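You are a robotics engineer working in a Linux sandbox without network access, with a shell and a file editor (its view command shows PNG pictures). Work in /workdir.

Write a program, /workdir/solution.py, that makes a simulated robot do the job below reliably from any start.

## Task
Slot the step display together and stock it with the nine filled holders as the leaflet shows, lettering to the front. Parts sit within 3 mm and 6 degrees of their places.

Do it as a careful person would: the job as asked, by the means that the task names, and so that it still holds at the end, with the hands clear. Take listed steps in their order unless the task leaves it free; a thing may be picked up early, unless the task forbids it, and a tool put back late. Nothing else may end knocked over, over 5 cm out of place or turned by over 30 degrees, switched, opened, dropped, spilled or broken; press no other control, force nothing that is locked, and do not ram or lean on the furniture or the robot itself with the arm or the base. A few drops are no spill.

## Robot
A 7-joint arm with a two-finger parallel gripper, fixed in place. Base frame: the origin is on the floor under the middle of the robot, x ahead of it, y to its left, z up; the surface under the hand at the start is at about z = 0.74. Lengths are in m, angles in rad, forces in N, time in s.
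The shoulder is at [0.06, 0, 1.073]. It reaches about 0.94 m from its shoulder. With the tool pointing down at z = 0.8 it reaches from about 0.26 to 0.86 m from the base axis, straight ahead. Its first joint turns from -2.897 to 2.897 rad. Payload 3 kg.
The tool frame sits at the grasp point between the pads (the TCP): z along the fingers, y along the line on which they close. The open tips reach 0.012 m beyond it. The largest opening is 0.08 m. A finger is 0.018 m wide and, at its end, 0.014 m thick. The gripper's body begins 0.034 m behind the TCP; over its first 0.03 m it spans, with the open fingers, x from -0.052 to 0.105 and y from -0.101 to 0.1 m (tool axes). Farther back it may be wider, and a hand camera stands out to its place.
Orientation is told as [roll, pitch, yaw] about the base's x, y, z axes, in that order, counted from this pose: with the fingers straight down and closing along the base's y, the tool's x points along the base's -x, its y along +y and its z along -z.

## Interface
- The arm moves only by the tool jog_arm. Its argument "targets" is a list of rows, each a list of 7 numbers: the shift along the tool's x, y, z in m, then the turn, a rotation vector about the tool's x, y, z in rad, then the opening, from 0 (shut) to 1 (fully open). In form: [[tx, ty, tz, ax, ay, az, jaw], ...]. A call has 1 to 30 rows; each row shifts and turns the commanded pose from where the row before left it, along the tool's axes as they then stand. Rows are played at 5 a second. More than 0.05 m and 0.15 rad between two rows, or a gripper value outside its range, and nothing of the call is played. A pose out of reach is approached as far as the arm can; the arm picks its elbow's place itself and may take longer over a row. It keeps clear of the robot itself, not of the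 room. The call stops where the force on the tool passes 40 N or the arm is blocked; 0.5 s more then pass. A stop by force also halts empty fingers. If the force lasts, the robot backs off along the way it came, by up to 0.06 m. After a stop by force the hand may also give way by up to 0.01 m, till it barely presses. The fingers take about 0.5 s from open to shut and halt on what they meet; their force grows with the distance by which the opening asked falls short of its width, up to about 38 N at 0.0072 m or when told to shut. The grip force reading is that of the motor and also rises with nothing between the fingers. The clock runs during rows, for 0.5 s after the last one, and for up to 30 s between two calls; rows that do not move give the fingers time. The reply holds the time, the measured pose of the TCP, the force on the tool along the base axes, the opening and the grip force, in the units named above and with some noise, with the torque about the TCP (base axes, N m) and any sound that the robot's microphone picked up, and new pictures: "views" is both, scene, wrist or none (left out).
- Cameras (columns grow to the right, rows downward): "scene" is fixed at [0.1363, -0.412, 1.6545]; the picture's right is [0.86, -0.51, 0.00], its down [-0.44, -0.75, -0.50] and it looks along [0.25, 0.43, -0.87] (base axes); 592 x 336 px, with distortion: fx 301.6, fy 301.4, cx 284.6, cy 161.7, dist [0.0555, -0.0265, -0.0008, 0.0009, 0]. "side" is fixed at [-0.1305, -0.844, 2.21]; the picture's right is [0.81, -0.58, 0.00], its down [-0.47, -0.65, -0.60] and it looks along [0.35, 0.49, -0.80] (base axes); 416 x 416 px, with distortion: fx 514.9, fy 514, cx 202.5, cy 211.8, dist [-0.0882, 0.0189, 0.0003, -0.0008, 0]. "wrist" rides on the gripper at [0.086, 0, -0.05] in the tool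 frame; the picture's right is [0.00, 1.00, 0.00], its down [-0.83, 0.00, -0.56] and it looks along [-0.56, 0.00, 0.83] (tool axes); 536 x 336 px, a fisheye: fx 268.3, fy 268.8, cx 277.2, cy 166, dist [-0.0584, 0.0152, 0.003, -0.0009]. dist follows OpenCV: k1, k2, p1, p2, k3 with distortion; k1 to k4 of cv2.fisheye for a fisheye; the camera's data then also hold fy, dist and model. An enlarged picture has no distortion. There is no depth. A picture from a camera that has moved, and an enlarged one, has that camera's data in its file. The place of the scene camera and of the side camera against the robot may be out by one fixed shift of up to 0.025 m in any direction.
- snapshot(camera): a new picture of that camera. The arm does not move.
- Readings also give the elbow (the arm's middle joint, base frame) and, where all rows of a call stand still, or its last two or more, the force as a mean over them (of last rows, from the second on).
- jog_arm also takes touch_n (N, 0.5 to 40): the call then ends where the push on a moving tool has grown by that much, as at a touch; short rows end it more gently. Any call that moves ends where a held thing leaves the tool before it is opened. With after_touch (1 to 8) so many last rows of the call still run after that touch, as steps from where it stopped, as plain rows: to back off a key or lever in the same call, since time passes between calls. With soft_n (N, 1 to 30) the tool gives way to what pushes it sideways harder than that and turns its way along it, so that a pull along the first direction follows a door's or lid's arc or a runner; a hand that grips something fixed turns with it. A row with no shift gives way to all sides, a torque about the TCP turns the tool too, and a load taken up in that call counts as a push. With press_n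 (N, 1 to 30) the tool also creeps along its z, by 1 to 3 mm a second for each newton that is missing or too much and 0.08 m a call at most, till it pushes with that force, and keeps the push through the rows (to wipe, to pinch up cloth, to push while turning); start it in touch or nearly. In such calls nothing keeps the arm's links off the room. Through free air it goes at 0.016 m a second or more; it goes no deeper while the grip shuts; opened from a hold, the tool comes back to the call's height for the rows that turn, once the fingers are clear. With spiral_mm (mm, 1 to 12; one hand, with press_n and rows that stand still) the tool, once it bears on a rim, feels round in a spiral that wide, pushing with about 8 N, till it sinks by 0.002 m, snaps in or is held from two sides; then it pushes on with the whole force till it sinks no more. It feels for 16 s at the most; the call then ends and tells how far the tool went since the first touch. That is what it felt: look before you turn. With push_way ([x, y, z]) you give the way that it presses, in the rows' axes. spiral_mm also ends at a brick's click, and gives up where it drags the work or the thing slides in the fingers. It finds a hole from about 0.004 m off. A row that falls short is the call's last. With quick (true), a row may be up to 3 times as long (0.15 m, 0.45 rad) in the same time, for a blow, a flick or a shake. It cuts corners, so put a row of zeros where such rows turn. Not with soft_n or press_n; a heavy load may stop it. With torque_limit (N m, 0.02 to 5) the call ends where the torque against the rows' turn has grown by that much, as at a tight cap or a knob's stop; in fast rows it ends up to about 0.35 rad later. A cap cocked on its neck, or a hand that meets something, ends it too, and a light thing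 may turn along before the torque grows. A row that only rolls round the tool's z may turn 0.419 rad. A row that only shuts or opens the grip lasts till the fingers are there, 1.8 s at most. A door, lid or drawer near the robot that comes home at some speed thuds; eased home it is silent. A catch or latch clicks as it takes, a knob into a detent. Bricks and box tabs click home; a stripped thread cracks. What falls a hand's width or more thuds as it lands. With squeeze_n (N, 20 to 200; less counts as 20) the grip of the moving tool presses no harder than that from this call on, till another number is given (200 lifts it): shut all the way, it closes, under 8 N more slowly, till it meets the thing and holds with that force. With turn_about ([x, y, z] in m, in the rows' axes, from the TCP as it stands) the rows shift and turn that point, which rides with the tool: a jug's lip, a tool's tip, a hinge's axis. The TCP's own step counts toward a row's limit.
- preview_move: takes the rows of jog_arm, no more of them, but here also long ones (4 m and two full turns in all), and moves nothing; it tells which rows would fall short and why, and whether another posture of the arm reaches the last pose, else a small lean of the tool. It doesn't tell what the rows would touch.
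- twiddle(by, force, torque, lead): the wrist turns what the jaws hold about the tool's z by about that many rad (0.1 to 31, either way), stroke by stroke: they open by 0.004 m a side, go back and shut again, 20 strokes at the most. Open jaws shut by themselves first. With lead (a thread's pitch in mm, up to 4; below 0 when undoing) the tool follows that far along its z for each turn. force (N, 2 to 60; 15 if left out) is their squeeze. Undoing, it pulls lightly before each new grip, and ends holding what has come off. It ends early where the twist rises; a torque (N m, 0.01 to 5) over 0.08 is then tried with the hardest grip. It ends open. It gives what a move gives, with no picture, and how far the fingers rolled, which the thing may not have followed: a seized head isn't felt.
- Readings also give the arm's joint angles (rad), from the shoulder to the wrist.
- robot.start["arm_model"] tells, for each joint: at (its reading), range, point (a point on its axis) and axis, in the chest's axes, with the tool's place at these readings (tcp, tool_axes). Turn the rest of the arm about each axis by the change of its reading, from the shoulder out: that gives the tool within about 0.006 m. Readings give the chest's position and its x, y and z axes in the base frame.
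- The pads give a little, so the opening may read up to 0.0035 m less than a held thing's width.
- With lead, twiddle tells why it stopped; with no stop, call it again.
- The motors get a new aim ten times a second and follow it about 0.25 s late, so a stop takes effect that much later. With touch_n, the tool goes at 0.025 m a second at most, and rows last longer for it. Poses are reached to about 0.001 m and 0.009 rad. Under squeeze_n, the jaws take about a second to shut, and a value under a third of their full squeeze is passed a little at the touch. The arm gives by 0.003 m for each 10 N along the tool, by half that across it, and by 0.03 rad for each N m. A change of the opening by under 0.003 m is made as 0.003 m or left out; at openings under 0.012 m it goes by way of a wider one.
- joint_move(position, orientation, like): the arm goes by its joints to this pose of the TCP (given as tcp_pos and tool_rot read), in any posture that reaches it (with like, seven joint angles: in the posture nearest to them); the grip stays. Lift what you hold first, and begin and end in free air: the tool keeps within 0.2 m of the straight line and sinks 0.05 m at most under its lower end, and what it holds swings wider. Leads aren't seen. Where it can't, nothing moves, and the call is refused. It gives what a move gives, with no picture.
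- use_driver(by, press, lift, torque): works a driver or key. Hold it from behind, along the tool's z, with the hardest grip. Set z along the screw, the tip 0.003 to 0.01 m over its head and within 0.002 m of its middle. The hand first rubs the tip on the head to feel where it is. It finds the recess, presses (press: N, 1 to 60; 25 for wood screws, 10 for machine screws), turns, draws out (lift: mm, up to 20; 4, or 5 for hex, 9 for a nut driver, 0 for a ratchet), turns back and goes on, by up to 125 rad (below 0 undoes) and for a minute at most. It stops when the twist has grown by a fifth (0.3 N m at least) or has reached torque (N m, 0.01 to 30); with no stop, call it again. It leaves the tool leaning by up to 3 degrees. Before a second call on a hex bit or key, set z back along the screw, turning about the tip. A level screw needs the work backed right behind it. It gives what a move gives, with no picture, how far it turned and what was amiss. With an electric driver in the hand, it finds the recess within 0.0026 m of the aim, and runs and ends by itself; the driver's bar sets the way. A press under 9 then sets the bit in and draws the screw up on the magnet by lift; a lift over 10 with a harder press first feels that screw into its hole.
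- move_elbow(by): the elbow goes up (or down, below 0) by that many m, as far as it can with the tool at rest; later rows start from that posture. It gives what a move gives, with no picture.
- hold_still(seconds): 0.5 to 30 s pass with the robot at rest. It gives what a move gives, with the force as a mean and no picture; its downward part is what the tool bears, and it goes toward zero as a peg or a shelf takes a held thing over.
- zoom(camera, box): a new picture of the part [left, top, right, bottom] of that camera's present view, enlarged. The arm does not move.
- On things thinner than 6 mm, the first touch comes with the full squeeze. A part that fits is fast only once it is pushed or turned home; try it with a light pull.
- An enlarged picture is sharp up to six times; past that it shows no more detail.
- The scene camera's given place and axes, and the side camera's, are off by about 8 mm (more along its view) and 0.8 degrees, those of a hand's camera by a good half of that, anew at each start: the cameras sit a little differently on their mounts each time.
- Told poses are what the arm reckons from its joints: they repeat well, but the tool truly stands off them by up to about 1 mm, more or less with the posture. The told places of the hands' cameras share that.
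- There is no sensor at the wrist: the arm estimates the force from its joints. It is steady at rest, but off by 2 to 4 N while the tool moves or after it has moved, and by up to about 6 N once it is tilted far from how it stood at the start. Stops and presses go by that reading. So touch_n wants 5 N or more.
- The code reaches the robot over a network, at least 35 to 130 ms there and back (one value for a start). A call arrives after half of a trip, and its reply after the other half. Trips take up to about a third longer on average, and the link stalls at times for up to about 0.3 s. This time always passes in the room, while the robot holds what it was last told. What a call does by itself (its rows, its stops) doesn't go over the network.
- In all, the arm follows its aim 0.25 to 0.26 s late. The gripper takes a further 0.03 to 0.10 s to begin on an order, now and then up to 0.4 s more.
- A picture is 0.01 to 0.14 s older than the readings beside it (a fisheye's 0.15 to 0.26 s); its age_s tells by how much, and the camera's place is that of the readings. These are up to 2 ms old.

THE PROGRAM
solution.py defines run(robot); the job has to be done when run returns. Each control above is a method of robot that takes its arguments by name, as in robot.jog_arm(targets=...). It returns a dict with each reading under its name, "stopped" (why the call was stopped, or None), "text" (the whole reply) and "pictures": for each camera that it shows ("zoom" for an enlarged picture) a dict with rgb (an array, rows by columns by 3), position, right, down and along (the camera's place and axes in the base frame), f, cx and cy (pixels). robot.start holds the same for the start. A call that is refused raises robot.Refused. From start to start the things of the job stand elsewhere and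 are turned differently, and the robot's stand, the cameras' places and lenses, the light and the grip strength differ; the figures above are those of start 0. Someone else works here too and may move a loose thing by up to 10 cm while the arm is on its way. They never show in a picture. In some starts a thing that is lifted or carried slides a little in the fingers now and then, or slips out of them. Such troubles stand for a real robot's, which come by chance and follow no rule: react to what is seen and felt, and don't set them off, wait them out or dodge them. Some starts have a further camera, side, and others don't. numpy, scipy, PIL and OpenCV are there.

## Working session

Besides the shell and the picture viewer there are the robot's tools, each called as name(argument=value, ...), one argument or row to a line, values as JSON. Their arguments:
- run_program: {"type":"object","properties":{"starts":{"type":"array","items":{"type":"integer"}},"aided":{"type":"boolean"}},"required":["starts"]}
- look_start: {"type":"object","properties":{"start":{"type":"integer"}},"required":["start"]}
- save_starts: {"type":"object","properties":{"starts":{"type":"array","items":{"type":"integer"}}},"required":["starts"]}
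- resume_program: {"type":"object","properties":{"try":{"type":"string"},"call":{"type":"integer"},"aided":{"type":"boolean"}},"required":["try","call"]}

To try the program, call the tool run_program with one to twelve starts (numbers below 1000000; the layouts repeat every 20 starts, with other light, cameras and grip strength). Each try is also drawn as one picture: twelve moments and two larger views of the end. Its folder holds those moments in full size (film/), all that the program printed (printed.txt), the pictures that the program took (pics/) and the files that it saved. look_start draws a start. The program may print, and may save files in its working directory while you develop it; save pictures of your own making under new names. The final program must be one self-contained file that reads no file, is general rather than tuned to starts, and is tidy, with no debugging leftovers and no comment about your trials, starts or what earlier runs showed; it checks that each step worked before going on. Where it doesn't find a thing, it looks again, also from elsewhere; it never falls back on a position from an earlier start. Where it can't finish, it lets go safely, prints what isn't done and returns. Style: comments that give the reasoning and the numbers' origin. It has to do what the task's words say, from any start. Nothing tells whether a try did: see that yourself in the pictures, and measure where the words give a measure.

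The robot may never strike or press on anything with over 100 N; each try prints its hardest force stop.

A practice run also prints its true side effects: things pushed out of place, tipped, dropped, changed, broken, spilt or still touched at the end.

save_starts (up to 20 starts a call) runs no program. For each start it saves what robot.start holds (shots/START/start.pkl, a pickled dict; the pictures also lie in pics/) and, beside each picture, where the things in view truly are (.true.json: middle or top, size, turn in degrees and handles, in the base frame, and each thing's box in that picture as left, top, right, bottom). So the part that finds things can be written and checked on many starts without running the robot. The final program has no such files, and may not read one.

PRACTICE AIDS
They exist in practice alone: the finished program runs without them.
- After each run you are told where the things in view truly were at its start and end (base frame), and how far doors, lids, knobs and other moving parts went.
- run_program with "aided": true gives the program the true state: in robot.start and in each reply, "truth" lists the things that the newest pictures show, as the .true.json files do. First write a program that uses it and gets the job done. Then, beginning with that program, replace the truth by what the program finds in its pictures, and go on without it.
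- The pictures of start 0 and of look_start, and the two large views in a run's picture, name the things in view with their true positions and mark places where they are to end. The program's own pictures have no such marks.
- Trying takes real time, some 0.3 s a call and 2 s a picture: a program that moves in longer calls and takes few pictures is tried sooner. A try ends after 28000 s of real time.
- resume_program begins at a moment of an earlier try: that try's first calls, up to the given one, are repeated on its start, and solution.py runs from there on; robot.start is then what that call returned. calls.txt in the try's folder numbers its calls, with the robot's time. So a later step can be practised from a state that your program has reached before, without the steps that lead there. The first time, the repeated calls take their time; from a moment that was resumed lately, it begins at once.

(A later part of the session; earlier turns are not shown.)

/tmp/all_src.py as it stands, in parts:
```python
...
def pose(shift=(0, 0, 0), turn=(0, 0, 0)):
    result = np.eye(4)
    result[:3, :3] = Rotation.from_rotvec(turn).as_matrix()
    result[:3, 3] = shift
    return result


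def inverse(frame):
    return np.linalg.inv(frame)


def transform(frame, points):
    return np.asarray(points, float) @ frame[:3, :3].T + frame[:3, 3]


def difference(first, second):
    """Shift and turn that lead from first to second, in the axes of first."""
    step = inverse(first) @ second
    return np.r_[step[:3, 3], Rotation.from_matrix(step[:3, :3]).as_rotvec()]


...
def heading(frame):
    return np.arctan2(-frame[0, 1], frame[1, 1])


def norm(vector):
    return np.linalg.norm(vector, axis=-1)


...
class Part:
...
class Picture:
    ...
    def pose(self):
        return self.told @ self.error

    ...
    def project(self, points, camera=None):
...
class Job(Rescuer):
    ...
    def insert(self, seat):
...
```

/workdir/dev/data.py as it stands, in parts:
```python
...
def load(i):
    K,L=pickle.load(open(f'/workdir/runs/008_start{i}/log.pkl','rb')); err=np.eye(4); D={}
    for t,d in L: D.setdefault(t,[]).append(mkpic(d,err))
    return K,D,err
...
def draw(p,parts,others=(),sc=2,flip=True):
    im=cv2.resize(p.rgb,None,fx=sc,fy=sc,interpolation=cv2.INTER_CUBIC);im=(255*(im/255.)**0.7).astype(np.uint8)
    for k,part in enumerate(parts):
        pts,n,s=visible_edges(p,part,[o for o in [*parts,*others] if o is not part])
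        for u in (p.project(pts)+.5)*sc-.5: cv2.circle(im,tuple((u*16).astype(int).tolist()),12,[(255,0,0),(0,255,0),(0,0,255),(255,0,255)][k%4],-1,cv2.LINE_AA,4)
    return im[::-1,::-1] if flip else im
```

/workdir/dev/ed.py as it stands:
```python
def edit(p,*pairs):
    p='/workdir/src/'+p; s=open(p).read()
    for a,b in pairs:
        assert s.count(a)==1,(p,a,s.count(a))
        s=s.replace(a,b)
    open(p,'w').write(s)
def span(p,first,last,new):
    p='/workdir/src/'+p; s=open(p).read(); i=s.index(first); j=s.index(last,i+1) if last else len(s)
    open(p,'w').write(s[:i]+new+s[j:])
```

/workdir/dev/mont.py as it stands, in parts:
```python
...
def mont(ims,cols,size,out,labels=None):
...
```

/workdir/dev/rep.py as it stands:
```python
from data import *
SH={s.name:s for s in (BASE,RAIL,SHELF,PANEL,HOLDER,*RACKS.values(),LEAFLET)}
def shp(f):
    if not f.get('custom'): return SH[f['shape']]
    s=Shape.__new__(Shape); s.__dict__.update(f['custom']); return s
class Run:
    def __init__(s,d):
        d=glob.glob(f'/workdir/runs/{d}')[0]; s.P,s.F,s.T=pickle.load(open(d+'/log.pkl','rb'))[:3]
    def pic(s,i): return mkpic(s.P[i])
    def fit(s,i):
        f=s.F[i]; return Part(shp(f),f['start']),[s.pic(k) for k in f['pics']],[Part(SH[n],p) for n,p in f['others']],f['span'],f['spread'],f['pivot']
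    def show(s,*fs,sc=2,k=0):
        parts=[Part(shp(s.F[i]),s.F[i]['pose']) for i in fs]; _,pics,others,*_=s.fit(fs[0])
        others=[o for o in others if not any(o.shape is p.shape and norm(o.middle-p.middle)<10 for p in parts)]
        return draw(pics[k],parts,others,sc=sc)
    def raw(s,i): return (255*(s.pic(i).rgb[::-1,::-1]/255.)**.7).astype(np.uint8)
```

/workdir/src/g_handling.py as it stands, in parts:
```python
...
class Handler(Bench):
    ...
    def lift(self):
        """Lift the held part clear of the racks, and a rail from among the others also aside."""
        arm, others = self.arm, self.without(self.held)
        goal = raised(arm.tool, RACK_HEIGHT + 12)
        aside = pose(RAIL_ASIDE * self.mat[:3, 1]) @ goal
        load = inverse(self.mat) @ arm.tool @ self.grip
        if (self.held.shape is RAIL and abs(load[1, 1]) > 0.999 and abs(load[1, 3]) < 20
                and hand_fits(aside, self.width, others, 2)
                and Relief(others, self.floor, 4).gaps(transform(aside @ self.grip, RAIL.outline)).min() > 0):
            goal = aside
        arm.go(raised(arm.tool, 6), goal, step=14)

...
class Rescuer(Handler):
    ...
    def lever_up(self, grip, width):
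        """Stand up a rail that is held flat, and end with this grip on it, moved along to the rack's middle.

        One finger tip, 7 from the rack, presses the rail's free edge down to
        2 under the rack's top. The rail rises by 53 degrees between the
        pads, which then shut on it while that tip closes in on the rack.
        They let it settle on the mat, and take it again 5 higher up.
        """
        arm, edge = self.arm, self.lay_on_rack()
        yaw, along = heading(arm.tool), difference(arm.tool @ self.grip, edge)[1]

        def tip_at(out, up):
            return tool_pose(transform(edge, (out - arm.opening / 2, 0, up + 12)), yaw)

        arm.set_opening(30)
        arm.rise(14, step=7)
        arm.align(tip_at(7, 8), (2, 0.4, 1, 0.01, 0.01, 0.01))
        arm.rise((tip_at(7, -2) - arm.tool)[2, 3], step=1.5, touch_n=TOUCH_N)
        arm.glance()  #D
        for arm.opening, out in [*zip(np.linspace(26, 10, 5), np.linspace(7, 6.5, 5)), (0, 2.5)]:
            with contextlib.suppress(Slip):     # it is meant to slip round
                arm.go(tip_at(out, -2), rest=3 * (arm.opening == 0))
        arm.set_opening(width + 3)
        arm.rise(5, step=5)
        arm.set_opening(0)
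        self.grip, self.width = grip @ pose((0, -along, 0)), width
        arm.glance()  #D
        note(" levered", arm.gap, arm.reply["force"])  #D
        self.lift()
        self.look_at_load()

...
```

View /workdir/dev/o.png

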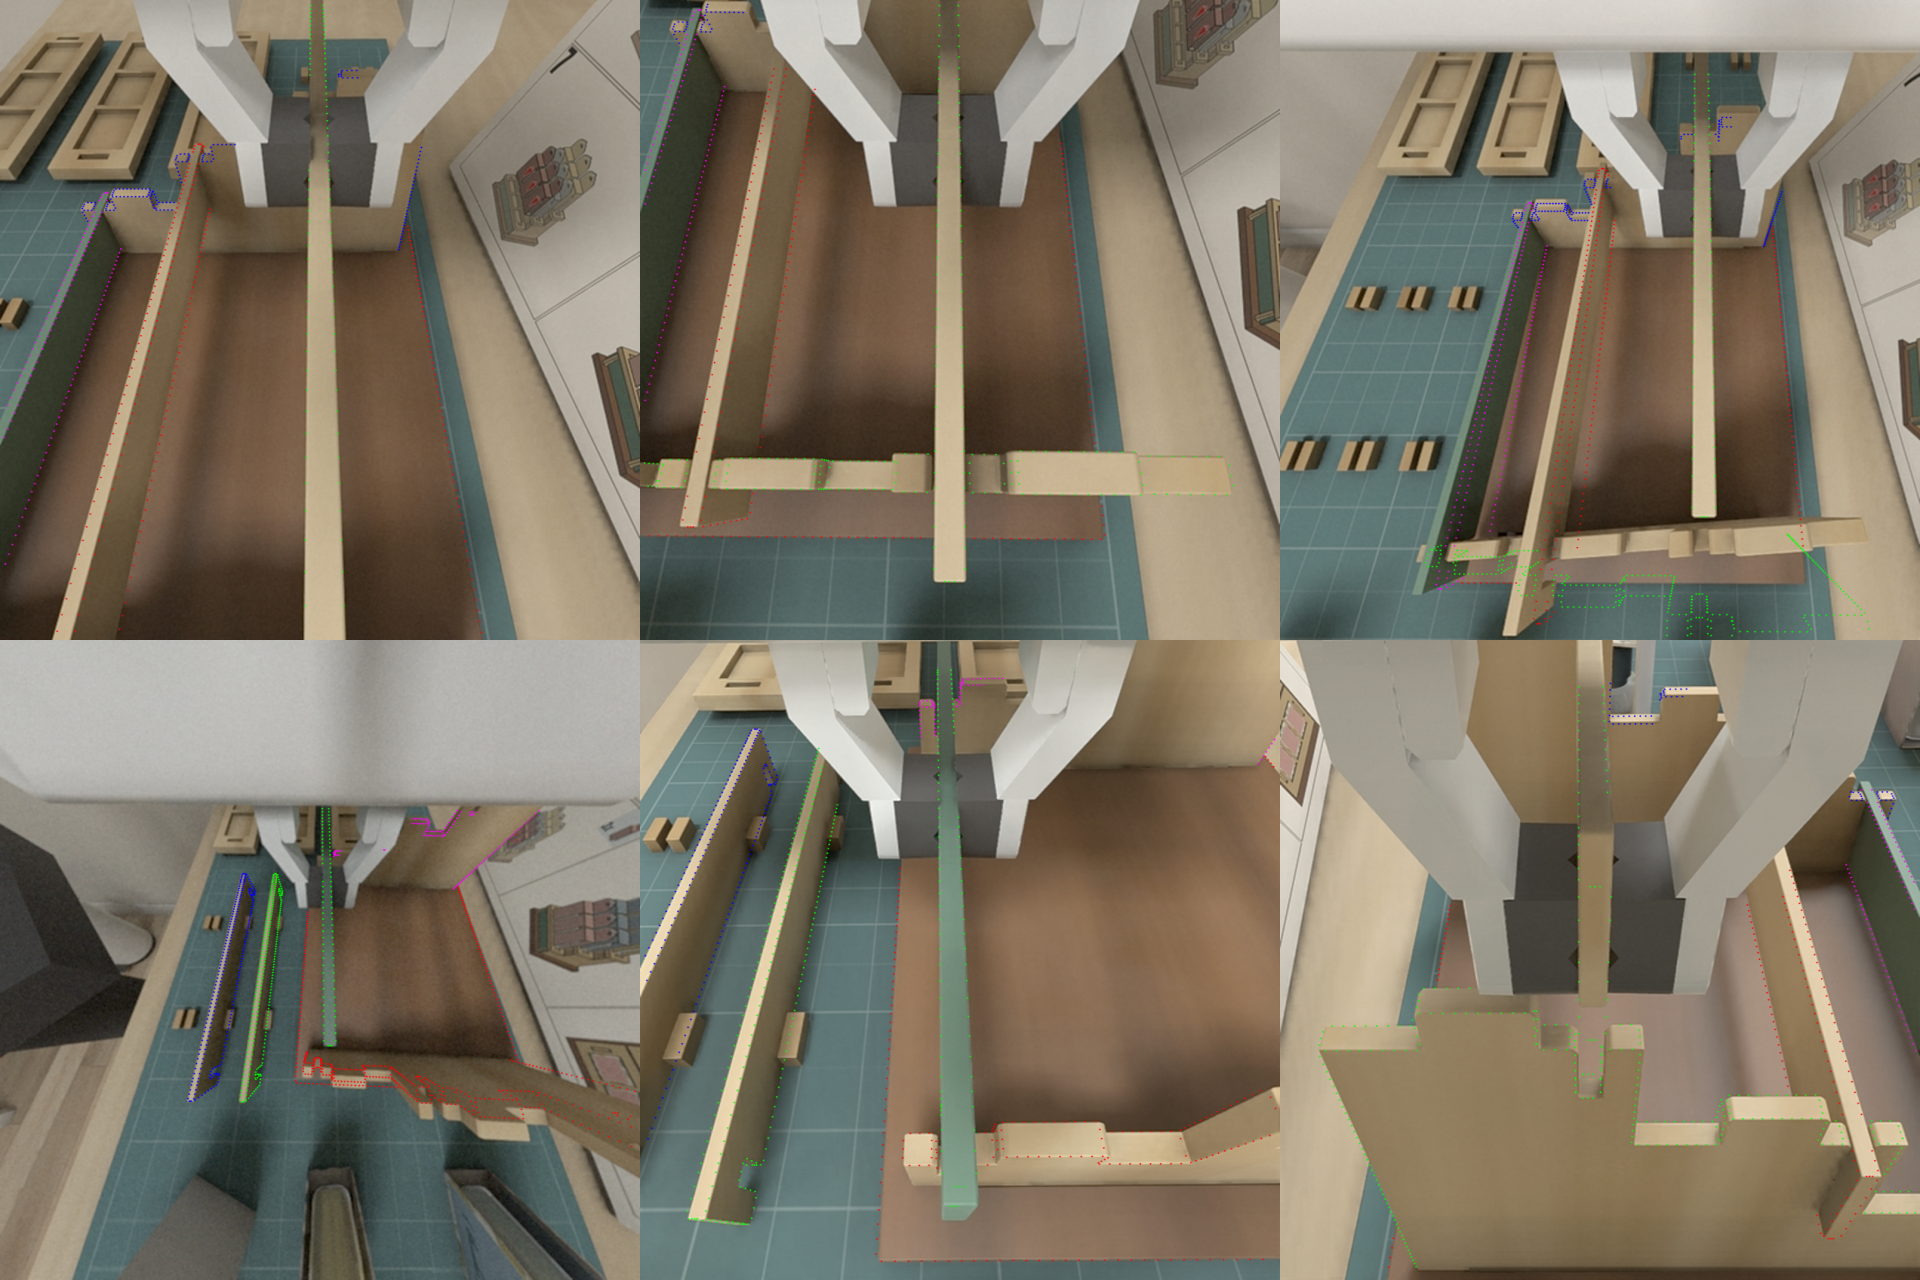

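```bash
cd /workdir && cat > dev/t4.py <<'E'
from rep import *
ims=[]
for run,ps in (('031_start63',(50,52,55)),('031_start68',(50,52,55))):
  R=Run(run)
  for p in ps:
    pic=R.pic(p)
    parts=[Part(SH[n],q) for n,q,c,s in R.P[p+1]['parts']]; base=parts[0]
    t=[t for n,t in R.T if n==p][-1]
    print(run,p,[(o['name'][:6],transform(inverse(base.pose),1000*np.array(o['centre'])).round(1).tolist(),o['tilt']) for o in t if 'board' in o['name'] or 'panel' in o['name']])
    g=[q for q,(n,_,c,s) in zip(parts,R.P[p+1]['parts']) if c=='green']
    if g:
        print('    believed',transform(inverse(base.pose),g[0].middle))
        near=transform(g[0].pose,[(0,-104,0),(0,104,0)]); px=pic.project(near[np.argmin(norm(near-pic.pose[:3,3]))][None])[0]
        im=draw(pic,g,[],sc=4); h,w=im.shape[:2]; x,y=int(w-4*px[0]),int(h-4*px[1])
        im=np.pad(im,((200,200),(200,200),(0,0))); ims.append(im[y:y+400,x:x+400])
mont(ims,4,400,'/workdir/dev/o.png')
E
dev/py t4.py; dev/lg 031 68 47 55 | grep "laid\|grip\|sink"
```

```text
031_start63 50 [('steppe', [0.1, 94.2, 44.5], 0), ('steppe', [0.2, -91.8, 44.5], 0), ('name b', [-212.8, -22.9, 23.5], 0)]
    believed [-213.54  -24.87   21.11]
031_start63 52 [('steppe', [0.1, 94.2, 44.5], 0), ('steppe', [0.2, -91.8, 44.5], 0), ('name b', [-74.8, -0.8, 55.5], 0)]
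    believed [-74.07   0.33  52.76]
031_start63 55 [('steppe', [0.1, 94.2, 44.5], 0), ('steppe', [0.2, -91.8, 44.5], 0), ('name b', [-74.8, -0.8, 54.5], 0)]
031_start68 50 [('steppe', [-0.2, 92.5, 45.9], 0), ('steppe', [-0.4, -94.2, 45.9], 0), ('name b', [-212.4, 23.4, 23.9], 1)]
    believed [-213.59   25.77   20.45]
031_start68 52 [('steppe', [-0.2, 92.5, 45.9], 0), ('steppe', [-0.4, -94.2, 45.9], 0), ('name b', [-73.9, -2.2, 56.9], 1)]
    believed [-74.5   -0.16  53.74]
031_start68 55 [('steppe', [0.5, 91.8, 45.9], 0), ('steppe', [1.0, -94.2, 45.9], 0), ('name b', [-74.6, -1.4, 55.9], 1)]
c208 p47 laid -25 [-206.77 97.15 12.18] [-0.53 -0.15 0.21 0.36 0.67 3.88]
c228 p50 grip 0.63 [0.06 0.26 -0.02 5.79 -0.30 -0.59] 3.30 
c231 p51 grip 0.71 [0.27 -0.05 -0.29 0.96 -2.67 0.83] 3.30 
c234 p52 grip 0.67 [0.04 0.06 -0.20 2.23 1.51 -0.14] 3.30 
c236 p52 sink [0 0] [0.09 -0.54 23.23 6.34 5.24 2.30] [-0.30 1.40 -0.20]
c240 p53 grip 0.65 [-0.01 0.05 -0.24 1.16 1.83 -0.03] 3.30 
c245 p53 sink [0 0] [0.19 -0.05 12.61 -1.66 1.52 2.09] [-0.90 0.60 -1.00]
c249 p54 grip 0.67 [-0.01 0.01 -0.21 0.76 1.68 0.46] 3.30 
c259 p54 sink [0 0.30] [0.33 0.05 12.96 -5.18 0.98 -0.57] [-0.20 -0.70 2.50]
c263 p55 grip 0.67 [0.00 0.03 -0.19 0.69 1.69 -0.14] 3.30 
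c265 p55 sink [0 -0.30] [0.20 -0.58 13.88 -0.47 -2.20 -0.86] [-1.00 0.60 0.50]
```

View /workdir/dev/o.png

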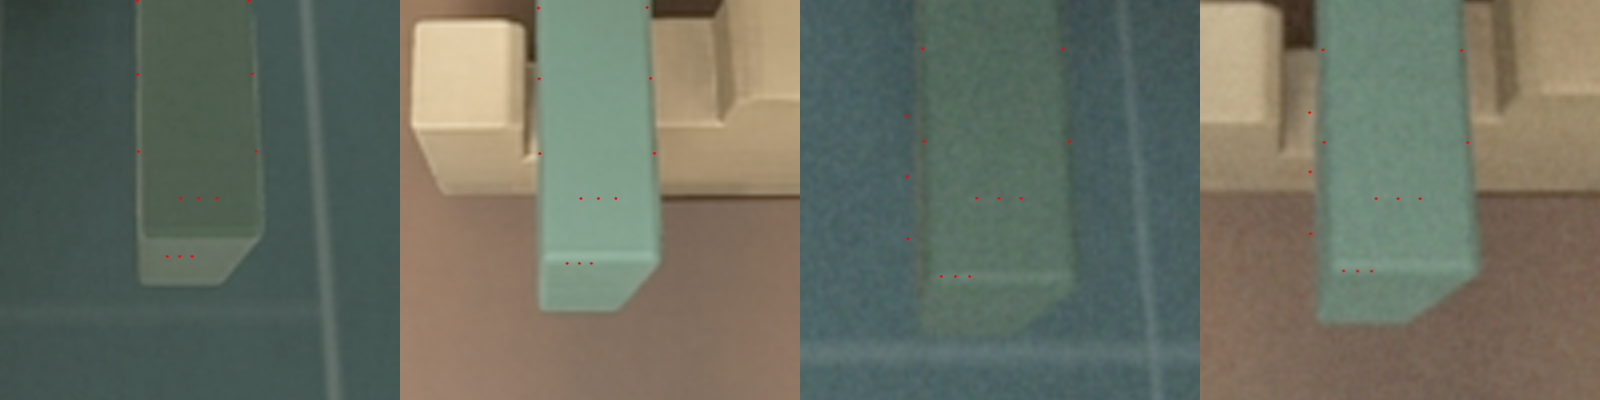

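```bash
cd /workdir && python3 - <<'E'
import sys; sys.path.insert(0,'dev')
from ed import *
edit('g_handling.py',
 ('yaw, along = heading(arm.tool), difference(arm.tool @ self.grip, edge)[1]','yaw, lying = heading(arm.tool), arm.tool @ self.grip'),
 ('grip @ pose((0, -along, 0)), width','grip @ pose((0, -difference(lying, arm.tool)[1], 0)), width'),
 ('abs(load[1, 1]) > 0.999 and abs(load[1, 3]) < 20\n','abs(load[1, 1]) > 0.999 and abs(load[1, 3]) < 20 and load[2, 3] < 30\n'))
E
for s in 66 70 71 73 80; do grep -v "align\|preview" runs/031_start$s/log.txt | grep -B4 "!! jog_arm.*40 N" | sed 's/ f[0-9]* */ /' | cut -c1-100; done; dev/lg 031 72 178 179;  dev/lg 031 80 45 46; grep " p46 " runs/031_start80/log.txt | grep preview | cut -c1-250 | head -5; grep " p179 " runs/031_start72/log.txt | grep preview | cut -c1-250 | head -3
```

```text
c183 p45 lettering 0.19
c184 p45 == RESCUE to front rail 4 0.30 0.30
c189 p46 pick 0.76 [-0.02 0.27 0.03 0.38 0.40 -0.64]
c191 p46 down [-0.31 0.01 -0.02 -4.38 0.43 -1.32] [-2.30 1.60 -1.60]
c192 p46 !! jog_arm stopped in row 1: the force on the tool passed its limit at 40 N (the readings a
--
c370 p93 placed rail 0.90 0.90 [0.47 0.68 0.02 -0.14 0.09 -1.13] 0.80
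c373 p94 lettering 0.19
c374 p94 == RESCUE to front rail 26 0.01 0.00
c379 p95 pick 0.87 [0.02 0.04 0.19 -0.08 0.25 -0.51]
c382 p95 !! jog_arm stopped in row 4: the force on the tool passed its limit at 40 N (the readings a
c283 p70 down [0.20 0.10 -1.08 2.86 -2.64 -2.88] [2.30 -2.20 -1.40]
c284 p70 shut 25.40 27.40 [2.40 -2.10 -1.40]
c286 p70 carry 22 106.42
c289 p70 laid -25 [-207.47 -23.44 1.41] [0.17 0.04 -1.92 3.68 1.56 -3.29]
c290 p70 !! jog_arm stopped in row 1: the force on the tool passed its limit at 40 N (the readings a
c333 p94 down [-0.52 -0.33 0.68 -1.36 1.80 -0.66] [0.90 2.00 -0.70]
c334 p94 shut 24.50 34.30 [1.00 2.10 -0.70]
c336 p94 carry 12 47.64
c340 p94 laid -25 [-206.99 70.62 5.30] [-0.64 0.65 -2.53 -8.53 0.54 -5.90]
c351 p95 !! jog_arm stopped in row 1: the force on the tool passed its limit at 40 N (the readings a
c201 p48 grip 0.76 [-0.00 -0.04 0.16 -0.04 -2.11 0.60] 3.70 
c201 p48 display 8 0.81 [0.13 0.51 0.41 1.11 0.40 2.59]
c204 p49 grip 0.84 [-0.00 0.03 -0.15 0.03 0.32 -0.40] 3.70 
c204 p49 seat 0.82 [-0.34 0.44 0.30 0.23 -0.50 0.04]
c207 p49 !! jog_arm stopped in row 3: the force on the tool passed its limit at 40 N (the readings a
--
c341 p86 placed rail 0.88 0.88 [-0.19 0.33 -0.03 0.27 0.58 -5.02] 0.36
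c342 p86 == RESCUE to middle rail 26 0.00 0.00
c347 p87 pick 0.84 [-0.17 0.69 -0.36 0.14 1.77 -0.29]
c349 p87 down [0.22 -0.19 0.46 -2.57 -0.59 4.23] [0.50 2.50 1.80]
c350 p87 !! jog_arm stopped in row 1: the force on the tool passed its limit at 40 N (the readings a
c386 p91 pick 0.85 [-0.04 -0.49 -0.24 -0.26 0.03 1.31]
c388 p91 down [-0.34 0.45 -0.55 -1.14 0.19 0.01] [0.10 -1.90 -3.00]
c389 p91 shut 25.00 44.10 [0.20 -2.00 -3.00]
c391 p91 carry 18 83.67
c394 p91 !! jog_arm stopped in row 4: the force on the tool passed its limit at 40 N (the readings a
c641 p178 display 8 0.75 [-0.36 0.41 0.29 -0.29 -2.39 1.40]
c641 p178 placed rail 0.84 0.84 [-0.96 0.53 -0.01 0.16 -0.24 -0.01] 0.73
c642 p178 == RESCUE to middle rail 26 0.15 0.00
c647 p179 pick 0.89 [-0.19 -0.29 0.63 -0.47 -1.27 -2.08]
c649 p179 down [-0.45 0.74 -0.10 -2.24 -0.12 -1.13] [-1.10 0.10 1.50]
c650 p179 shut 25.10 29.00 [-1.00 0.10 1.60]
c651 p179 !! SETBACK there is no free rack on which to stand the rail up
c188 p45 lettering 0.17
c189 p45 == RESCUE to front rail 26 0.07 0.00
c194 p46 pick 0.85 [-0.25 -0.38 -0.19 0.42 0.03 3.50]
c197 p46 down [0.04 -0.66 0.05 2.56 1.11 3.87] [1.00 -2.70 -2.30]
c198 p46 shut 25.00 43.90 [0.90 -3.10 -2.50]
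c199 p46 !! SETBACK there is no free rack on which to stand the rail up
```

```bash
cd /workdir && cat > dev/final.sh <<'E'
#!/bin/bash
cd /workdir; cat src/*.py | grep -v '  #D$' > solution.py; python3 -m py_compile solution.py; python3 dev/fake.py
E
chmod +x dev/final.sh; dev/final.sh; wc solution.py; awk 'length>120' solution.py | wc -l; sed -n '1,158p' src/b_shapes.py; cat src/c_camera.py
```

```text
undefined set()
unused {'run'}
  2008  12730 103926 solution.py
11
# ------------------------------------------------------------------- parts
# The kit's sizes, measured in calibrated pictures. In each part's own frame
# z is up and x points to the back of the finished display.

MAT_Z = 746.0           # the table at about 740 plus the mat; the base refines it
MAT_SIZE = (330.0, 790.0)
BASE_THICKNESS = 12.0
PANEL_Y = 93.0          # slots, rail notches and shelf slots, from the middle
STEP_X = (-56.0, 0.0, 56.0)
STEP_Z = (30.0, 58.0, 86.0)
NOTCH_X = -19.0         # a rail's notch, from the middle of its step
POCKET_Y = (-58.0, 0.0, 58.0)
POCKET_DEPTH = 4.5
SHELF_THICKNESS = 9.0
HEADER_X = 16.0         # the plane of a holder's header card
HOLDER_BODY, HOLDER_HEIGHT = 74.0, 116.0
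CHAMFER = 0.9
RACK_HEIGHT = 8.0


def box(x, y, z):
    return np.array([sorted(x), sorted(y), sorted(z)], float).T


def corners_of(block):
    return np.array(list(itertools.product(*block.T)))


def around(middle, width):
    return middle - width / 2, middle + width / 2


def carve(blocks, holes):
    """The boxes that are left of the blocks once the holes are cut."""
    for hole in holes:
        pieces = []
        for block in blocks:
            if (hole[0] >= block[1]).any() or (hole[1] <= block[0]).any():
                pieces.append(block)
                continue
            rest = block.copy()
            for axis, side in itertools.product(range(3), range(2)):
                if rest[0, axis] < hole[side, axis] < rest[1, axis]:
                    pieces.append(rest.copy())
                    pieces[-1][1 - side, axis] = rest[side, axis] = hole[side, axis]
        blocks = pieces
    return blocks


def box_edges(block, spacing):
    """Points along each edge of a box, clear of its corners, and their axis."""
    for axis in range(3):
        length = block[1, axis] - block[0, axis]
        if length < 3:
            continue
        others = [other for other in range(3) if other != axis]
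        along = np.linspace(block[0, axis] + 1.4, block[1, axis] - 1.4,
                            max(int(length / spacing), 3))
        for corner in set(itertools.product(*block[:, others].T)):
            points = np.empty((len(along), 3))
            points[:, axis], points[:, others] = along, corner
            yield points, axis


def outline(boxes):
    """Points about 6 apart on the edges of boxes, for tests of clearance."""
    edges = [points for block in boxes for points, _ in box_edges(block, 6.0) if len(points) > 3]
    return np.vstack([*map(corners_of, boxes), *edges])


def inside(points, boxes, margin=0.0):
    points = points[..., None, :]
    return ((points > boxes[:, 0] - margin) & (points < boxes[:, 1] + margin)).all(axis=-1).any(axis=-1)


class Shape:
    """A solid made of boxes, with points on the edges that a camera can see.

    outward points diagonally out of the solid at each such edge. A print is
    a flat box whose outline shows. chamfered(points, axis) picks the edges
    that show as two lines.
    """

    def __init__(self, name, boxes, symmetric, prints=(), chamfered=None, spacing=3.0):
        self.name, self.boxes, self.symmetric = name, np.array(boxes), symmetric
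        self.corners = corners_of(np.array([self.boxes[:, 0].min(axis=0), self.boxes[:, 1].max(axis=0)]))
        self.middle, self.outline = self.corners.mean(axis=0), outline(self.boxes)
        found = []
        for points, axis in (edge for block in boxes for edge in box_edges(block, spacing)):
            diagonals = np.insert([[1, 1], [1, -1], [-1, 1], [-1, -1]], axis, 0, axis=1)
            filled = inside(points[:, None] + 0.02 * diagonals, self.boxes)
            # An inner corner belongs to two boxes, so each gives half of its points.
            hollow = points[filled.sum(axis=1) == 3][::2]
            found.append((hollow, axis, 0 * hollow))
            convex = filled.sum(axis=1) == 1
            points, outward = points[convex], -diagonals[filled[convex].argmax(axis=1)]
            if len(points) and chamfered and chamfered(points[0], axis):
                found += [(points - CHAMFER * outward * side, axis, outward)
                          for side in np.delete(np.eye(3), axis, axis=0)]
            else:
                found.append((points, axis, outward))
        found += [(points, axis, 0 * points)
                  for block in prints for points, axis in box_edges(block, spacing)]
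        self.points = np.vstack([points for points, _, _ in found])
        self.tangents = np.vstack([0 * points + np.eye(3)[axis] for points, axis, _ in found])
        self.outward = np.vstack([outward for _, _, outward in found])


def joined(placed):
    """One shape from several, each given with its offset."""
    whole = copy.copy(placed[0][0])
    for name, share in (("boxes", 1), ("points", 1), ("corners", 1), ("tangents", 0), ("outward", 0)):
        setattr(whole, name, np.concatenate([getattr(shape, name) + share * offset for shape, offset in placed]))
    return whole


def end_slots(length, z):
    return [box(around(0, length), around(y, 6.7), z) for y in (-PANEL_Y, PANEL_Y)]


def panel_shape():
    ply = around(0, 6)
    steps = list(zip(STEP_X, STEP_Z))
    blocks = [box(around(x, 56), ply, (0, z)) for x, z in steps]
    notches = [box(around(x + NOTCH_X, 4.7), ply, (z - 13, z)) for x, z in steps]
    tabs = [box(around(x, 20), ply, (z, z + 8.5)) for x, z in steps]
    tabs.append(box(around(0, 140), ply, (-8, 0)))
    # Tabs and notches have lead-ins; the steps' own corners are square.
    return Shape("side panel", carve(blocks, notches) + tabs, False, spacing=2.0,
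                 chamfered=lambda point, axis: axis == 1 and abs(point[0]) not in (28, 84))


def holder_shape():
    width = around(0, 51)
    sleeve = carve([box((-16.5, 16.5), width, (0, HOLDER_BODY))],
                   [box((-15.5, 15.5), width, (0.8, HOLDER_BODY - 0.8))])
    header = box(around(HEADER_X, 1), width, (HOLDER_BODY, 100))
    shape = Shape("holder", sleeve + [header], False, prints=HOLDER_PRINTS, spacing=2.0)
    # The header ends in a scalloped crown: it hides things but has no straight edge.
    straight = shape.points[:, 2] != 100
    for name in ("points", "tangents", "outward"):
        setattr(shape, name, getattr(shape, name)[straight])
    crown = [box(around(HEADER_X, 1), around(0, span), (100, top))
             for span, top in ((46, 105), (33, 111), (13, HOLDER_HEIGHT))]
    shape.boxes = np.vstack([shape.boxes, crown, [box((-12, 12), (-21, 21), (1, 73))]])  # the bottle
    shape.corners[shape.corners[:, 2] > 0, 2] = HOLDER_HEIGHT
    shape.middle, shape.outline = shape.corners.mean(axis=0), outline(shape.boxes)
    return shape


# The coloured fields on a holder's top, front and header.
HOLDER_PRINTS = [box((-12.1, 12.1), (-22, 22), (74.1, 74.1)),
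                 box((-16.55, -16.55), (-22, 22), (3, 71)),
                 box((15.45, 15.45), (-22, 22), (74.1, 105.4))]
HOLDER_BACK = [box((16.55, 16.55), (-24, 24), z) for z in ((0, HOLDER_BODY), (HOLDER_BODY, 100))]
RAIL_FACES = [box((-1.5, 1.5), (-90, 90), (0.1, 0.1))] + [box((x, x), (-90, 90), (-26, 0)) for x in (-2.1, 2.1)]
# Origins: the middle of the top face, but a panel's shoulder and a holder's foot.
BASE = Shape("base", carve([box((-92, 92), (-112, 112), (-BASE_THICKNESS, 0))],
# ---------------------------------------------------------------- pictures


class Picture:
    """A picture with its lens. error is the camera's true pose in its told one."""

    cast = 0.0      # what light and camera add to every tint

    def __init__(self, shot, error, tool=None, gap=0.0):
        self.rgb = np.ascontiguousarray(shot["rgb"])
        self.told = np.eye(4)
        axes = np.array([shot["right"], shot["down"], shot["along"]]).T
        self.told[:3, :3] = Rotation.from_matrix(axes).as_matrix()
        self.told[:3, 3] = 1000 * np.array(shot["position"])
        self.focal = np.array([shot["f"], shot.get("fy", shot["f"])])
        self.middle = np.array([shot["cx"], shot["cy"]])
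        self.model, self.dist = shot.get("model"), shot.get("dist")
        self.error, self.tool, self.gap = error, tool, gap

    @property
    def pose(self):
        return self.told @ self.error

    @property
    def edge_noise(self):
        """The slope (levels per px) that grain alone rarely reaches."""
        green = self.rgb[::4, :, 1].astype(float)
        return 1.0 + 0.9 * np.minimum(abs(green[:, 2:] - green[:, :-2]), 6).mean()

    def project(self, points, camera=None):
        local = transform(inverse(self.pose if camera is None else camera), points)
        flat = local[..., :2] / np.maximum(local[..., 2:], 1.0)
        if self.model == "fisheye":
            radius = np.maximum(norm(flat), 1e-9)[..., None]
            angle = np.arctan(radius)
            flat = flat / radius * angle * np.polyval([*self.dist[::-1], 1], angle ** 2)
        elif self.model:
            # The polynomial only holds inside the field of view.
            square = np.minimum(norm(flat) ** 2, 1.5)[..., None]
            flat = flat * (1 + self.dist[0] * square + self.dist[1] * square ** 2)
        return flat * self.focal + self.middle

    def contains(self, pixels, margin=3):
        size = np.array(self.rgb.shape[1::-1])
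        return ((pixels >= margin) & (pixels <= size - 1 - margin)).all(axis=-1)

    def colours(self, pixels):
        """Interpolated colours at a table (rows x columns x 2) of pixels."""
        return cv2.remap(self.rgb.astype(np.float32), pixels.astype(np.float32), None,
                         cv2.INTER_LINEAR, borderMode=cv2.BORDER_REPLICATE)
```

```bash
cd /workdir && sed -n '151,$p' src/d_vision.py; cat src/dd_fallen.py
```

```text
    return max(fits, key=lambda fit: fit.support + 0.03 * (fit is fits[0]))


class Plan:
    """Views from above of a rectangle on the table, made from several pictures."""

    def __init__(self, pictures, frame, size, cell):
        self.pictures, self.frame, self.cell = pictures, at_height(frame, 0), cell
        self.x, self.y = (np.arange(-side / 2, side / 2, cell) for side in size)
        self.rises = {}

    def layers(self, z):
        """Each picture laid on the plane at height z, and where it covers that."""
        grid = np.stack(np.meshgrid(self.x, self.y, [z]), axis=-1)[:, :, 0]
        points = transform(self.frame, grid)
        for picture in self.pictures:
            pixels = picture.project(points)
            yield picture.colours(pixels), picture.contains(pixels)

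    def rise(self, z):
        """The way in which red rises: top faces are redder than sides and mat.

        Edges that do lie at this height fall together in all pictures.
        """
        if z not in self.rises:
            total, views = 0.0, 0.5
            for colours, covered in self.layers(z):
                red = cv2.GaussianBlur(np.log(colours[..., 0] + 20), None, 0.6)
                slope = np.array(slopes(red))
                total = total + covered * slope / np.sqrt((slope ** 2).sum(axis=0) + 0.06 ** 2)
                views = views + covered
            self.rises[z] = np.pad(total / views, ((0, 0), (90, 90), (90, 90))).astype(np.float32)
        return self.rises[z]

    def matches(self, shape, resting):
        """Poses where the shape's top edges fit, lying as in resting; best first."""
        points, outward = transform(resting, shape.points), shape.outward @ resting[:3, :3].T
        clear = ~hidden(np.array([0, 0, 1e6]), points + (0, 0, 0.1) - 0.1 * outward * (1, 1, 0),
                        resting, shape.boxes)
        top = np.flatnonzero((outward[:, 2] > 0.5) & clear)
        top = top[::len(top) // 120 + 1]
        period = np.pi if shape.symmetric and resting[2, 2] ** 2 > 0.5 else 2 * np.pi
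        rows, columns, found = len(self.y), len(self.x), []
        for yaw in np.arange(0, period, 1.3 * self.cell / norm(points[top, :2]).max()):
            turn, score = pose(turn=(0, 0, yaw)), np.zeros((rows, columns), np.float32)
            for (x, y, z), out in zip(transform(turn, points[top]), transform(turn, outward[top])):
                row, column = 90 + round(y / self.cell), 90 + round(x / self.cell)
                window = self.rise(round(z))[:, row:row + rows, column:column + columns]
                for axis in range(2):
                    cv2.scaleAdd(window[axis], -out[axis] / len(top), score, score)
            peaks = np.argwhere((score == cv2.dilate(score, np.ones((7, 7)))) & (score > 0.15))
            found += [Part(shape, self.frame @ pose((self.x[c], self.y[r], 0)) @ turn @ resting, score[r, c])
                      for r, c in peaks[np.argsort(-score[tuple(peaks.T)])[:40]]]
        return sorted(found, key=lambda match: -match.support)


def distinct(matches, distance):
    """Those matches that differ by more than the distance from all before them."""
    earlier = []
    for match in matches:
        corners = match.corners
        if all(norm(corners - other).max() > distance for other in earlier):
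            earlier.append(corners)
            yield match


def overlapping(first, second, margin=-1.0):
    """Whether two parts' footprints come within the margin of each other."""
    (middle, sides, angle), other = (cv2.minAreaRect(part.corners[:, :2].astype(np.float32))
                                     for part in (first, second))
    grown = (middle, tuple(side + 2 * margin for side in sides), angle)
    return cv2.rotatedRectangleIntersection(grown, other)[0] != cv2.INTERSECT_NONE


def tints(part, patches, pictures, others):
    """Log red/green and blue/green on flat boxes of a part, wherever they are in view."""
    spots = np.vstack([list(itertools.product(*(np.unique(np.linspace(*ends, 7)[1:-1]) for ends in patch.T)))
                       for patch in patches])
    points = transform(part.pose, spots)
    colours = [picture.colours(picture.project(points)[None])[0][visible(picture, points, part, others)]
               for picture in pictures]
    logs = np.log(np.vstack(colours) + 8)
    return logs[:, [0, 2]] - logs[:, [1]] - pictures[0].cast


# Tints of the base, the card and its three prints, averaged over lights and cameras.
BROWN, WHITE = np.array([0.28, -0.28]), np.array([0.0, -0.04])
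INKS = {"yellow": np.array([0.08, -0.47]), "blue": np.array([-0.14, 0.09]), "pink": np.array([0.21, -0.01])}


def read_holder(holder, pictures, others):
    """A holder's colour, and how well (-1 to 1) a printed front and a white back fit."""
    inks = np.array(list(INKS.values())) - WHITE
    top, front, back = ((tints(holder, patches, pictures, others) - WHITE) @ inks.T / norm(inks)
                        for patches in (HOLDER_PRINTS[:1], HOLDER_PRINTS[1:], HOLDER_BACK))
    ink = (np.maximum(np.vstack([top, front]), 0) ** 2).sum(axis=0).argmax()
    front, back = (np.clip(tint / norm(inks), 0, 1) * 2 - 1 for tint in (front, back))
    return list(INKS)[ink], (front[:, ink].sum() - back.max(axis=1).sum()) / (len(front) + len(back) + 10)


def standing(shape, floor):
    return pose((0, 0, floor - shape.corners[:, 2].min()))


def calibrate(base, pictures, error):
    """Find the hand camera's true mount and the base's pose from views all round it.

    The base is fitted in each view alone; then one mount and one level base
    are sought that put its corners where those fits saw them. Only views
    with the base off to one side tell the camera's roll from the base's turn.
    """
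    fits = [locate(base, [picture], [], (16, 16, 14, 0, 0, 0.03), (20, 20, 20, 0.03, 0.03, 0.05))
            for picture in pictures]
    fits = [locate(fit, [picture], [], (3, 3, 6, 0, 0, 0), (20, 20, 20, 0.03, 0.03, 0.05))
            for fit, picture in zip(fits, pictures)]
    top = BASE.corners[BASE.corners[:, 2] == 0]
    seen = [(picture, picture.project(transform(fit.pose, top)))
            for fit, picture in zip(fits, pictures) if fit.support > 0.45]
    if len(seen) < 8:
        return False

    def misses(values):
        corners = transform(base.pose @ pose(values[6:9], (0, 0, values[9])), top)
        return np.vstack([(picture.project(corners, nudged(picture.told, values[:6])) - pixels)[picture.contains(pixels)]
                          for picture, pixels in seen]).ravel()

    found = least_squares(misses, np.zeros(10), loss="soft_l1", f_scale=0.5, x_scale="jac")
    error[:] = nudged(np.eye(4), found.x[:6])
    base.pose = base.pose @ pose(found.x[6:9], (0, 0, found.x[9]))
    note("calib", [f.support for f in fits], found.x[:6] * [1, 1, 1, 1e3, 1e3, 1e3], np.median(abs(found.fun)), abs(found.fun).max())  #D
    return np.median(abs(found.fun)) < 0.6


def find_mat(pictures):
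    """The teal cutting mat (x away from the robot); the support tells how well its size fits.

    Colour casts differ, so several limits are tried for what counts as teal.
    """
    plan = Plan(pictures, np.eye(4), (2200, 2200), 8.0)
    tint, fits = -1.0, [Part(MAT, np.eye(4))]
    for colours, covered in plan.layers(MAT_Z):
        red, green, blue = np.moveaxis(np.log(colours + 4), -1, 0)
        tint = np.maximum(tint, np.where(covered & (blue < green + 0.3), np.minimum(green, blue + 0.05) - red, -1))
    for limit in (0.24, 0.18, 0.12, 0.06):
        teal = cv2.morphologyEx((tint > limit).astype(np.uint8), cv2.MORPH_OPEN, np.ones((2, 2)))
        # The parts on it cut the mat into strips.
        count, labels = cv2.connectedComponents(cv2.dilate(teal, np.ones((15, 15))))
        areas = np.bincount(labels[teal > 0], minlength=count)
        if areas.max() * plan.cell ** 2 > 0.08 * np.prod(MAT_SIZE):
            rows, columns = np.nonzero((labels == areas.argmax()) & (teal > 0))
            middle, sides, degrees = cv2.minAreaRect(np.c_[plan.x[columns], plan.y[rows]].astype(np.float32))
            yaw = np.radians(degrees + 90 * (sides[0] > sides[1]))
            yaw += np.pi * (np.cos(yaw - np.arctan2(middle[1], middle[0])) < 0)
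            misfit = abs(np.log(np.divide(sorted(sides), MAT_SIZE))).sum()
            fits.append(Part(MAT, pose((*middle, MAT_Z), (0, 0, yaw)), np.exp(-misfit)))
    note("mat", [fit.support for fit in fits])  #D
    return best(fits)


# ------------------------------------------------------------ fallen parts

FACES = Rotation.create_group("O")      # the 24 ways in which a box can lie


def clues(picture, parts, mat):
    """What the known parts, the base first, don't explain in an enlarged picture.

    The first two layers are the edge field. The third is 1 where something
    covers mat or base, 0 on known parts and -1 everywhere else.
    """
    inner = corners_of(box(*(around(0, side - 20) for side in MAT_SIZE), (0, 0)))
    solids = [(transform(part.pose, corners_of(block + [[-0.5], [0.5]])), 3 - (part.shape is BASE))
              for part in parts for block in part.shape.boxes]
    grounds = np.zeros(picture.rgb.shape[:2], np.uint8)
    for corners, ground in [(transform(mat, inner), 1), *solids]:
        cv2.fillConvexPoly(grounds, cv2.convexHull(np.clip(picture.project(corners), -3e4, 3e4).astype(np.int32)), ground)
    logs = np.log(cv2.medianBlur(picture.rgb, 5).astype(np.float32) + 8)
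    tint, covered = logs[..., [0, 2]] - logs[..., [1]], np.zeros(grounds.shape, np.float32)
    for area in filter(np.any, (grounds == 1, grounds == 2)):
        covered[area] = np.clip(norm(tint[area] - np.median(tint[area], axis=0)) / 0.06 - 2, -1, 1)
    fresh = (cv2.dilate(covered, np.ones((5, 5))) > -0.5).astype(np.uint8)
    for part in parts:
        points, normals, scale = visible_edges(picture, part, parts)
        pixels, along = picture.project(points), 2 * scale[:, None] * normals[:, ::-1] * (-1, 1)
        cv2.polylines(fresh, np.stack([pixels - along, pixels + along], axis=1).round().astype(np.int32), False, 0, 3)
    covered[grounds == 0] = -1
    return np.dstack([edge_field(picture, 1.0) * fresh[..., None], covered])


def find_fallen(lost, hints, pictures, parts, mat, near, radius):
    """The likeliest fits, any way up, of a lost part that lies within the radius of a point.

    Random poses that rest on the known parts climb towards the clues, which
    are blurred less from round to round. The best few are fitted in full,
    and so are the hinted poses.
    """
    random = np.random.default_rng(0)
    shape, middle = lost.shape, lost.shape.middle
    chosen = random.permutation(np.flatnonzero(shape.outward.any(axis=1)))[:90]
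    points, tangents, outward = shape.points[chosen] - middle, shape.tangents[chosen], shape.outward[chosen]
    bulk = random.uniform(shape.corners[0], shape.corners[-1], (200, 3))
    bulk = bulk[inside(bulk, shape.boxes)]
    # mm that the part's ends move for a radian about each of its axes.
    levers = np.sqrt((shape.corners[0] - middle) ** 2 @ (1 - np.eye(3)))
    layers = [clues(picture, parts, mat) for picture in pictures]

    def scores(turns, places, blur, count):
        lowest = (turns.as_matrix()[:, 2] @ points.T).min(axis=1) + places[:, 2]
        total = 0.1 * np.minimum(lowest - mat[2, 3] + blur, 0)      # nothing sinks into the mat
        for picture, layer in zip(pictures, layers):
            sigma = blur * picture.focal[0] / norm(near - picture.pose[:3, 3])
            # Blur spreads a line; gain and widening keep its peak.
            edges = sigma * cv2.GaussianBlur(layer[..., :2], None, sigma)
            edges /= np.maximum(norm(edges), 1)[..., None]
            covered = cv2.GaussianBlur(maximum_filter(layer[..., 2], 2 * int(0.7 * sigma) + 1), None, sigma)
            for rows in np.array_split(np.arange(len(places)), len(places) // 2000 + 1):
                axes = (turns[rows].inv().as_matrix() @ picture.pose[:3, :3]).astype(np.float32)
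                origin = transform(inverse(picture.pose), places[rows, None]).astype(np.float32)

                def pixels(local):
                    seen = local.astype(np.float32) @ axes + origin
                    flat = seen[..., :2] / np.maximum(seen[..., 2:], 1)
                    return (flat * picture.focal + picture.middle).astype(np.float32)

                at = pixels(points[:count])
                dx, dy = np.moveaxis(pixels(points[:count] + tangents[:count]) - at, -1, 0)
                field = cv2.remap(edges.astype(np.float32), at, None, cv2.INTER_LINEAR)
                agreement = (field[..., 0] * (dy ** 2 - dx ** 2) - field[..., 1] * 2 * dx * dy) / (dx ** 2 + dy ** 2 + 0.01)
                facing = (origin @ axes.transpose(0, 2, 1) * outward[:count] < 0).any(axis=2)
                cover = cv2.remap(covered, pixels(bulk[:24] - middle), None, cv2.INTER_LINEAR)
                total[rows] += (agreement * facing).mean(axis=1) + 0.3 * cover.mean(axis=1)
        return total / len(pictures)

    count = 120000
    leans = random.normal(0, 0.45, (count, 3)) * (1, 1, 0) * random.uniform(0, 1, (count, 1)) ** 2
    # Half of the poses are square to how the part was last seen, and half are close by.
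    yaws = (heading(lost.pose) + random.normal(0, random.choice([0.08, 3], (count, 1)))) * (0, 0, 1)
    turns = Rotation.from_rotvec(yaws) * Rotation.from_rotvec(leans) * FACES[random.integers(24, size=count)]
    places = near + random.normal(0, radius, (count, 3)) * random.choice([0.15, 0.5], (count, 1))
    relief = Relief(parts, mat[2, 3])
    places[:, 2] -= relief.gaps(0.95 * points[:40] @ turns.inv().as_matrix() + places[:, None]).min(axis=1)
    score = scores(turns, places, 8.0, 40)
    for blur, keep in ((8, 1500), (6, 1000), (5, 700), (4, 500), (3, 300), (2.5, 200), (2, 150), (1.5, 100), (1, 100), (1, 100)):
        parents = np.repeat(np.argsort(-score)[:keep], 40)
        steps = random.normal(0, blur, (len(parents), 6)) * random.choice([0, 0, 1, 1, 2.5], (len(parents), 6))
        steps[::40] = 0
        places = places[parents] + turns[parents].apply(steps[:, :3])
        turns = turns[parents] * Rotation.from_rotvec(steps[:, 3:] / levers)
        score = scores(turns, places, blur, 50 if blur > 3 else 90)
        fittest = score.reshape(keep, 40).argmax(axis=1) + 40 * np.arange(keep)
        turns, places, score = turns[fittest], places[fittest], score[fittest]

    def fit(start):
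        part = locate(Part(shape, start), pictures, parts, (3, 3, 3, 0, 0, 0), (5, 5, 5, *(5 / levers)),
                      start @ pose(middle))
        # The table's edge looks much like a rail, but it lies lower than the mat's 6.
        part.support -= 0.03 * max(mat[2, 3] - 7 - transform(part.pose, shape.outline)[:, 2].min(), 0)
        # No part lies within another; least of all within its twin, whose edges would fit it.
        for other in (other for other in parts if other.shape is not LEAFLET):
            for solid, margin in [(np.vstack([shape.outline, bulk]), -1), (bulk, 0)][:1 + (other.shape is shape)]:
                part.support -= 2 * inside(transform(inverse(other.pose) @ part.pose, solid), other.shape.boxes, margin).mean()
        return part

    rough = (Part(shape, pose(places[index], turns[index].as_rotvec()) @ pose(-middle), score[index])
             for index in np.argsort(-score))
    rough = list(itertools.islice(distinct(rough, 8), 10))
    fits = [*map(fit, hints), *(fit(part.pose) for part in rough)]
    note("  fallen", [p.support for p in rough], [p.support for p in fits])  #D
    found = best(fits)
    # A thin part's fit easily takes one of its edges for the next.
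    for step in random.normal(0, 1.5, (12, 6)) * (1, 1, 1, *(levers < 60)):
        found = best([found, fit(found.pose @ pose(middle + step[:3], step[3:] / levers) @ pose(-middle))])
    # The outline is much the same when the part's body is turned over.
    body = np.array([0, 0, HOLDER_BODY / 2]) if shape is HOLDER else middle
    return [found] + [fit(found.pose @ pose(body, np.pi * axis) @ pose(-body)) for axis in np.eye(3)]
```

```bash
cd /workdir && awk 'length>120 {print NR": "$0}' solution.py; grep -n -i "start\b\|trial\|run \|earlier\|debug\|print(" solution.py | grep -i '#\|"""\|print' 
```

```text
630:         return np.vstack([(picture.project(corners, nudged(picture.told, values[:6])) - pixels)[picture.contains(pixels)]
680:         cv2.fillConvexPoly(grounds, cv2.convexHull(np.clip(picture.project(corners), -3e4, 3e4).astype(np.int32)), ground)
732:                 agreement = (field[..., 0] * (dy ** 2 - dx ** 2) - field[..., 1] * 2 * dx * dy) / (dx ** 2 + dy ** 2 + 0.01)
747:     for blur, keep in ((8, 1500), (6, 1000), (5, 700), (4, 500), (3, 300), (2.5, 200), (2, 150), (1.5, 100), (1, 100), (1, 100)):
765:                 part.support -= 2 * inside(transform(inverse(other.pose) @ part.pose, solid), other.shape.boxes, margin).mean()
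923:         self.reply = self.robot.joint_move(position=(tool[:3, 3] / 1000).tolist(), orientation=wrist_angles(tool).tolist(),
1160:         sweep = [SHOULDER * (1, 1, 0) + (480 * np.cos(angle), 480 * np.sin(angle), MAT_Z) for angle in (0, -1, 0.4, 1.4)]
1605:                     usable = lie is tipped or any(hold.stands for hold in itertools.islice(self.holds(there, others), 3))
1623:             place = edge @ pose((10 - 26, 0, 2), (0, -QUARTER, 0)) @ face @ pose((0, along * np.sign(self.grip[0, 1]), 0))
1626:                     and relief.gaps(transform(place, RAIL.outline)).min() > -1.5 and arm.reaches(raised(tool, 40), tool)):
1827:         home = locate(Part(part.shape, place), pictures, others, (1.6, 1.6, 0, 0, 0, 0), (1, 1, 0.4, 0.004, 0.004, 0.03))
2000:                print("Setback:", reason)
2008:    print("Not done: " + ", ".join(undone) if undone else "Done.")
```

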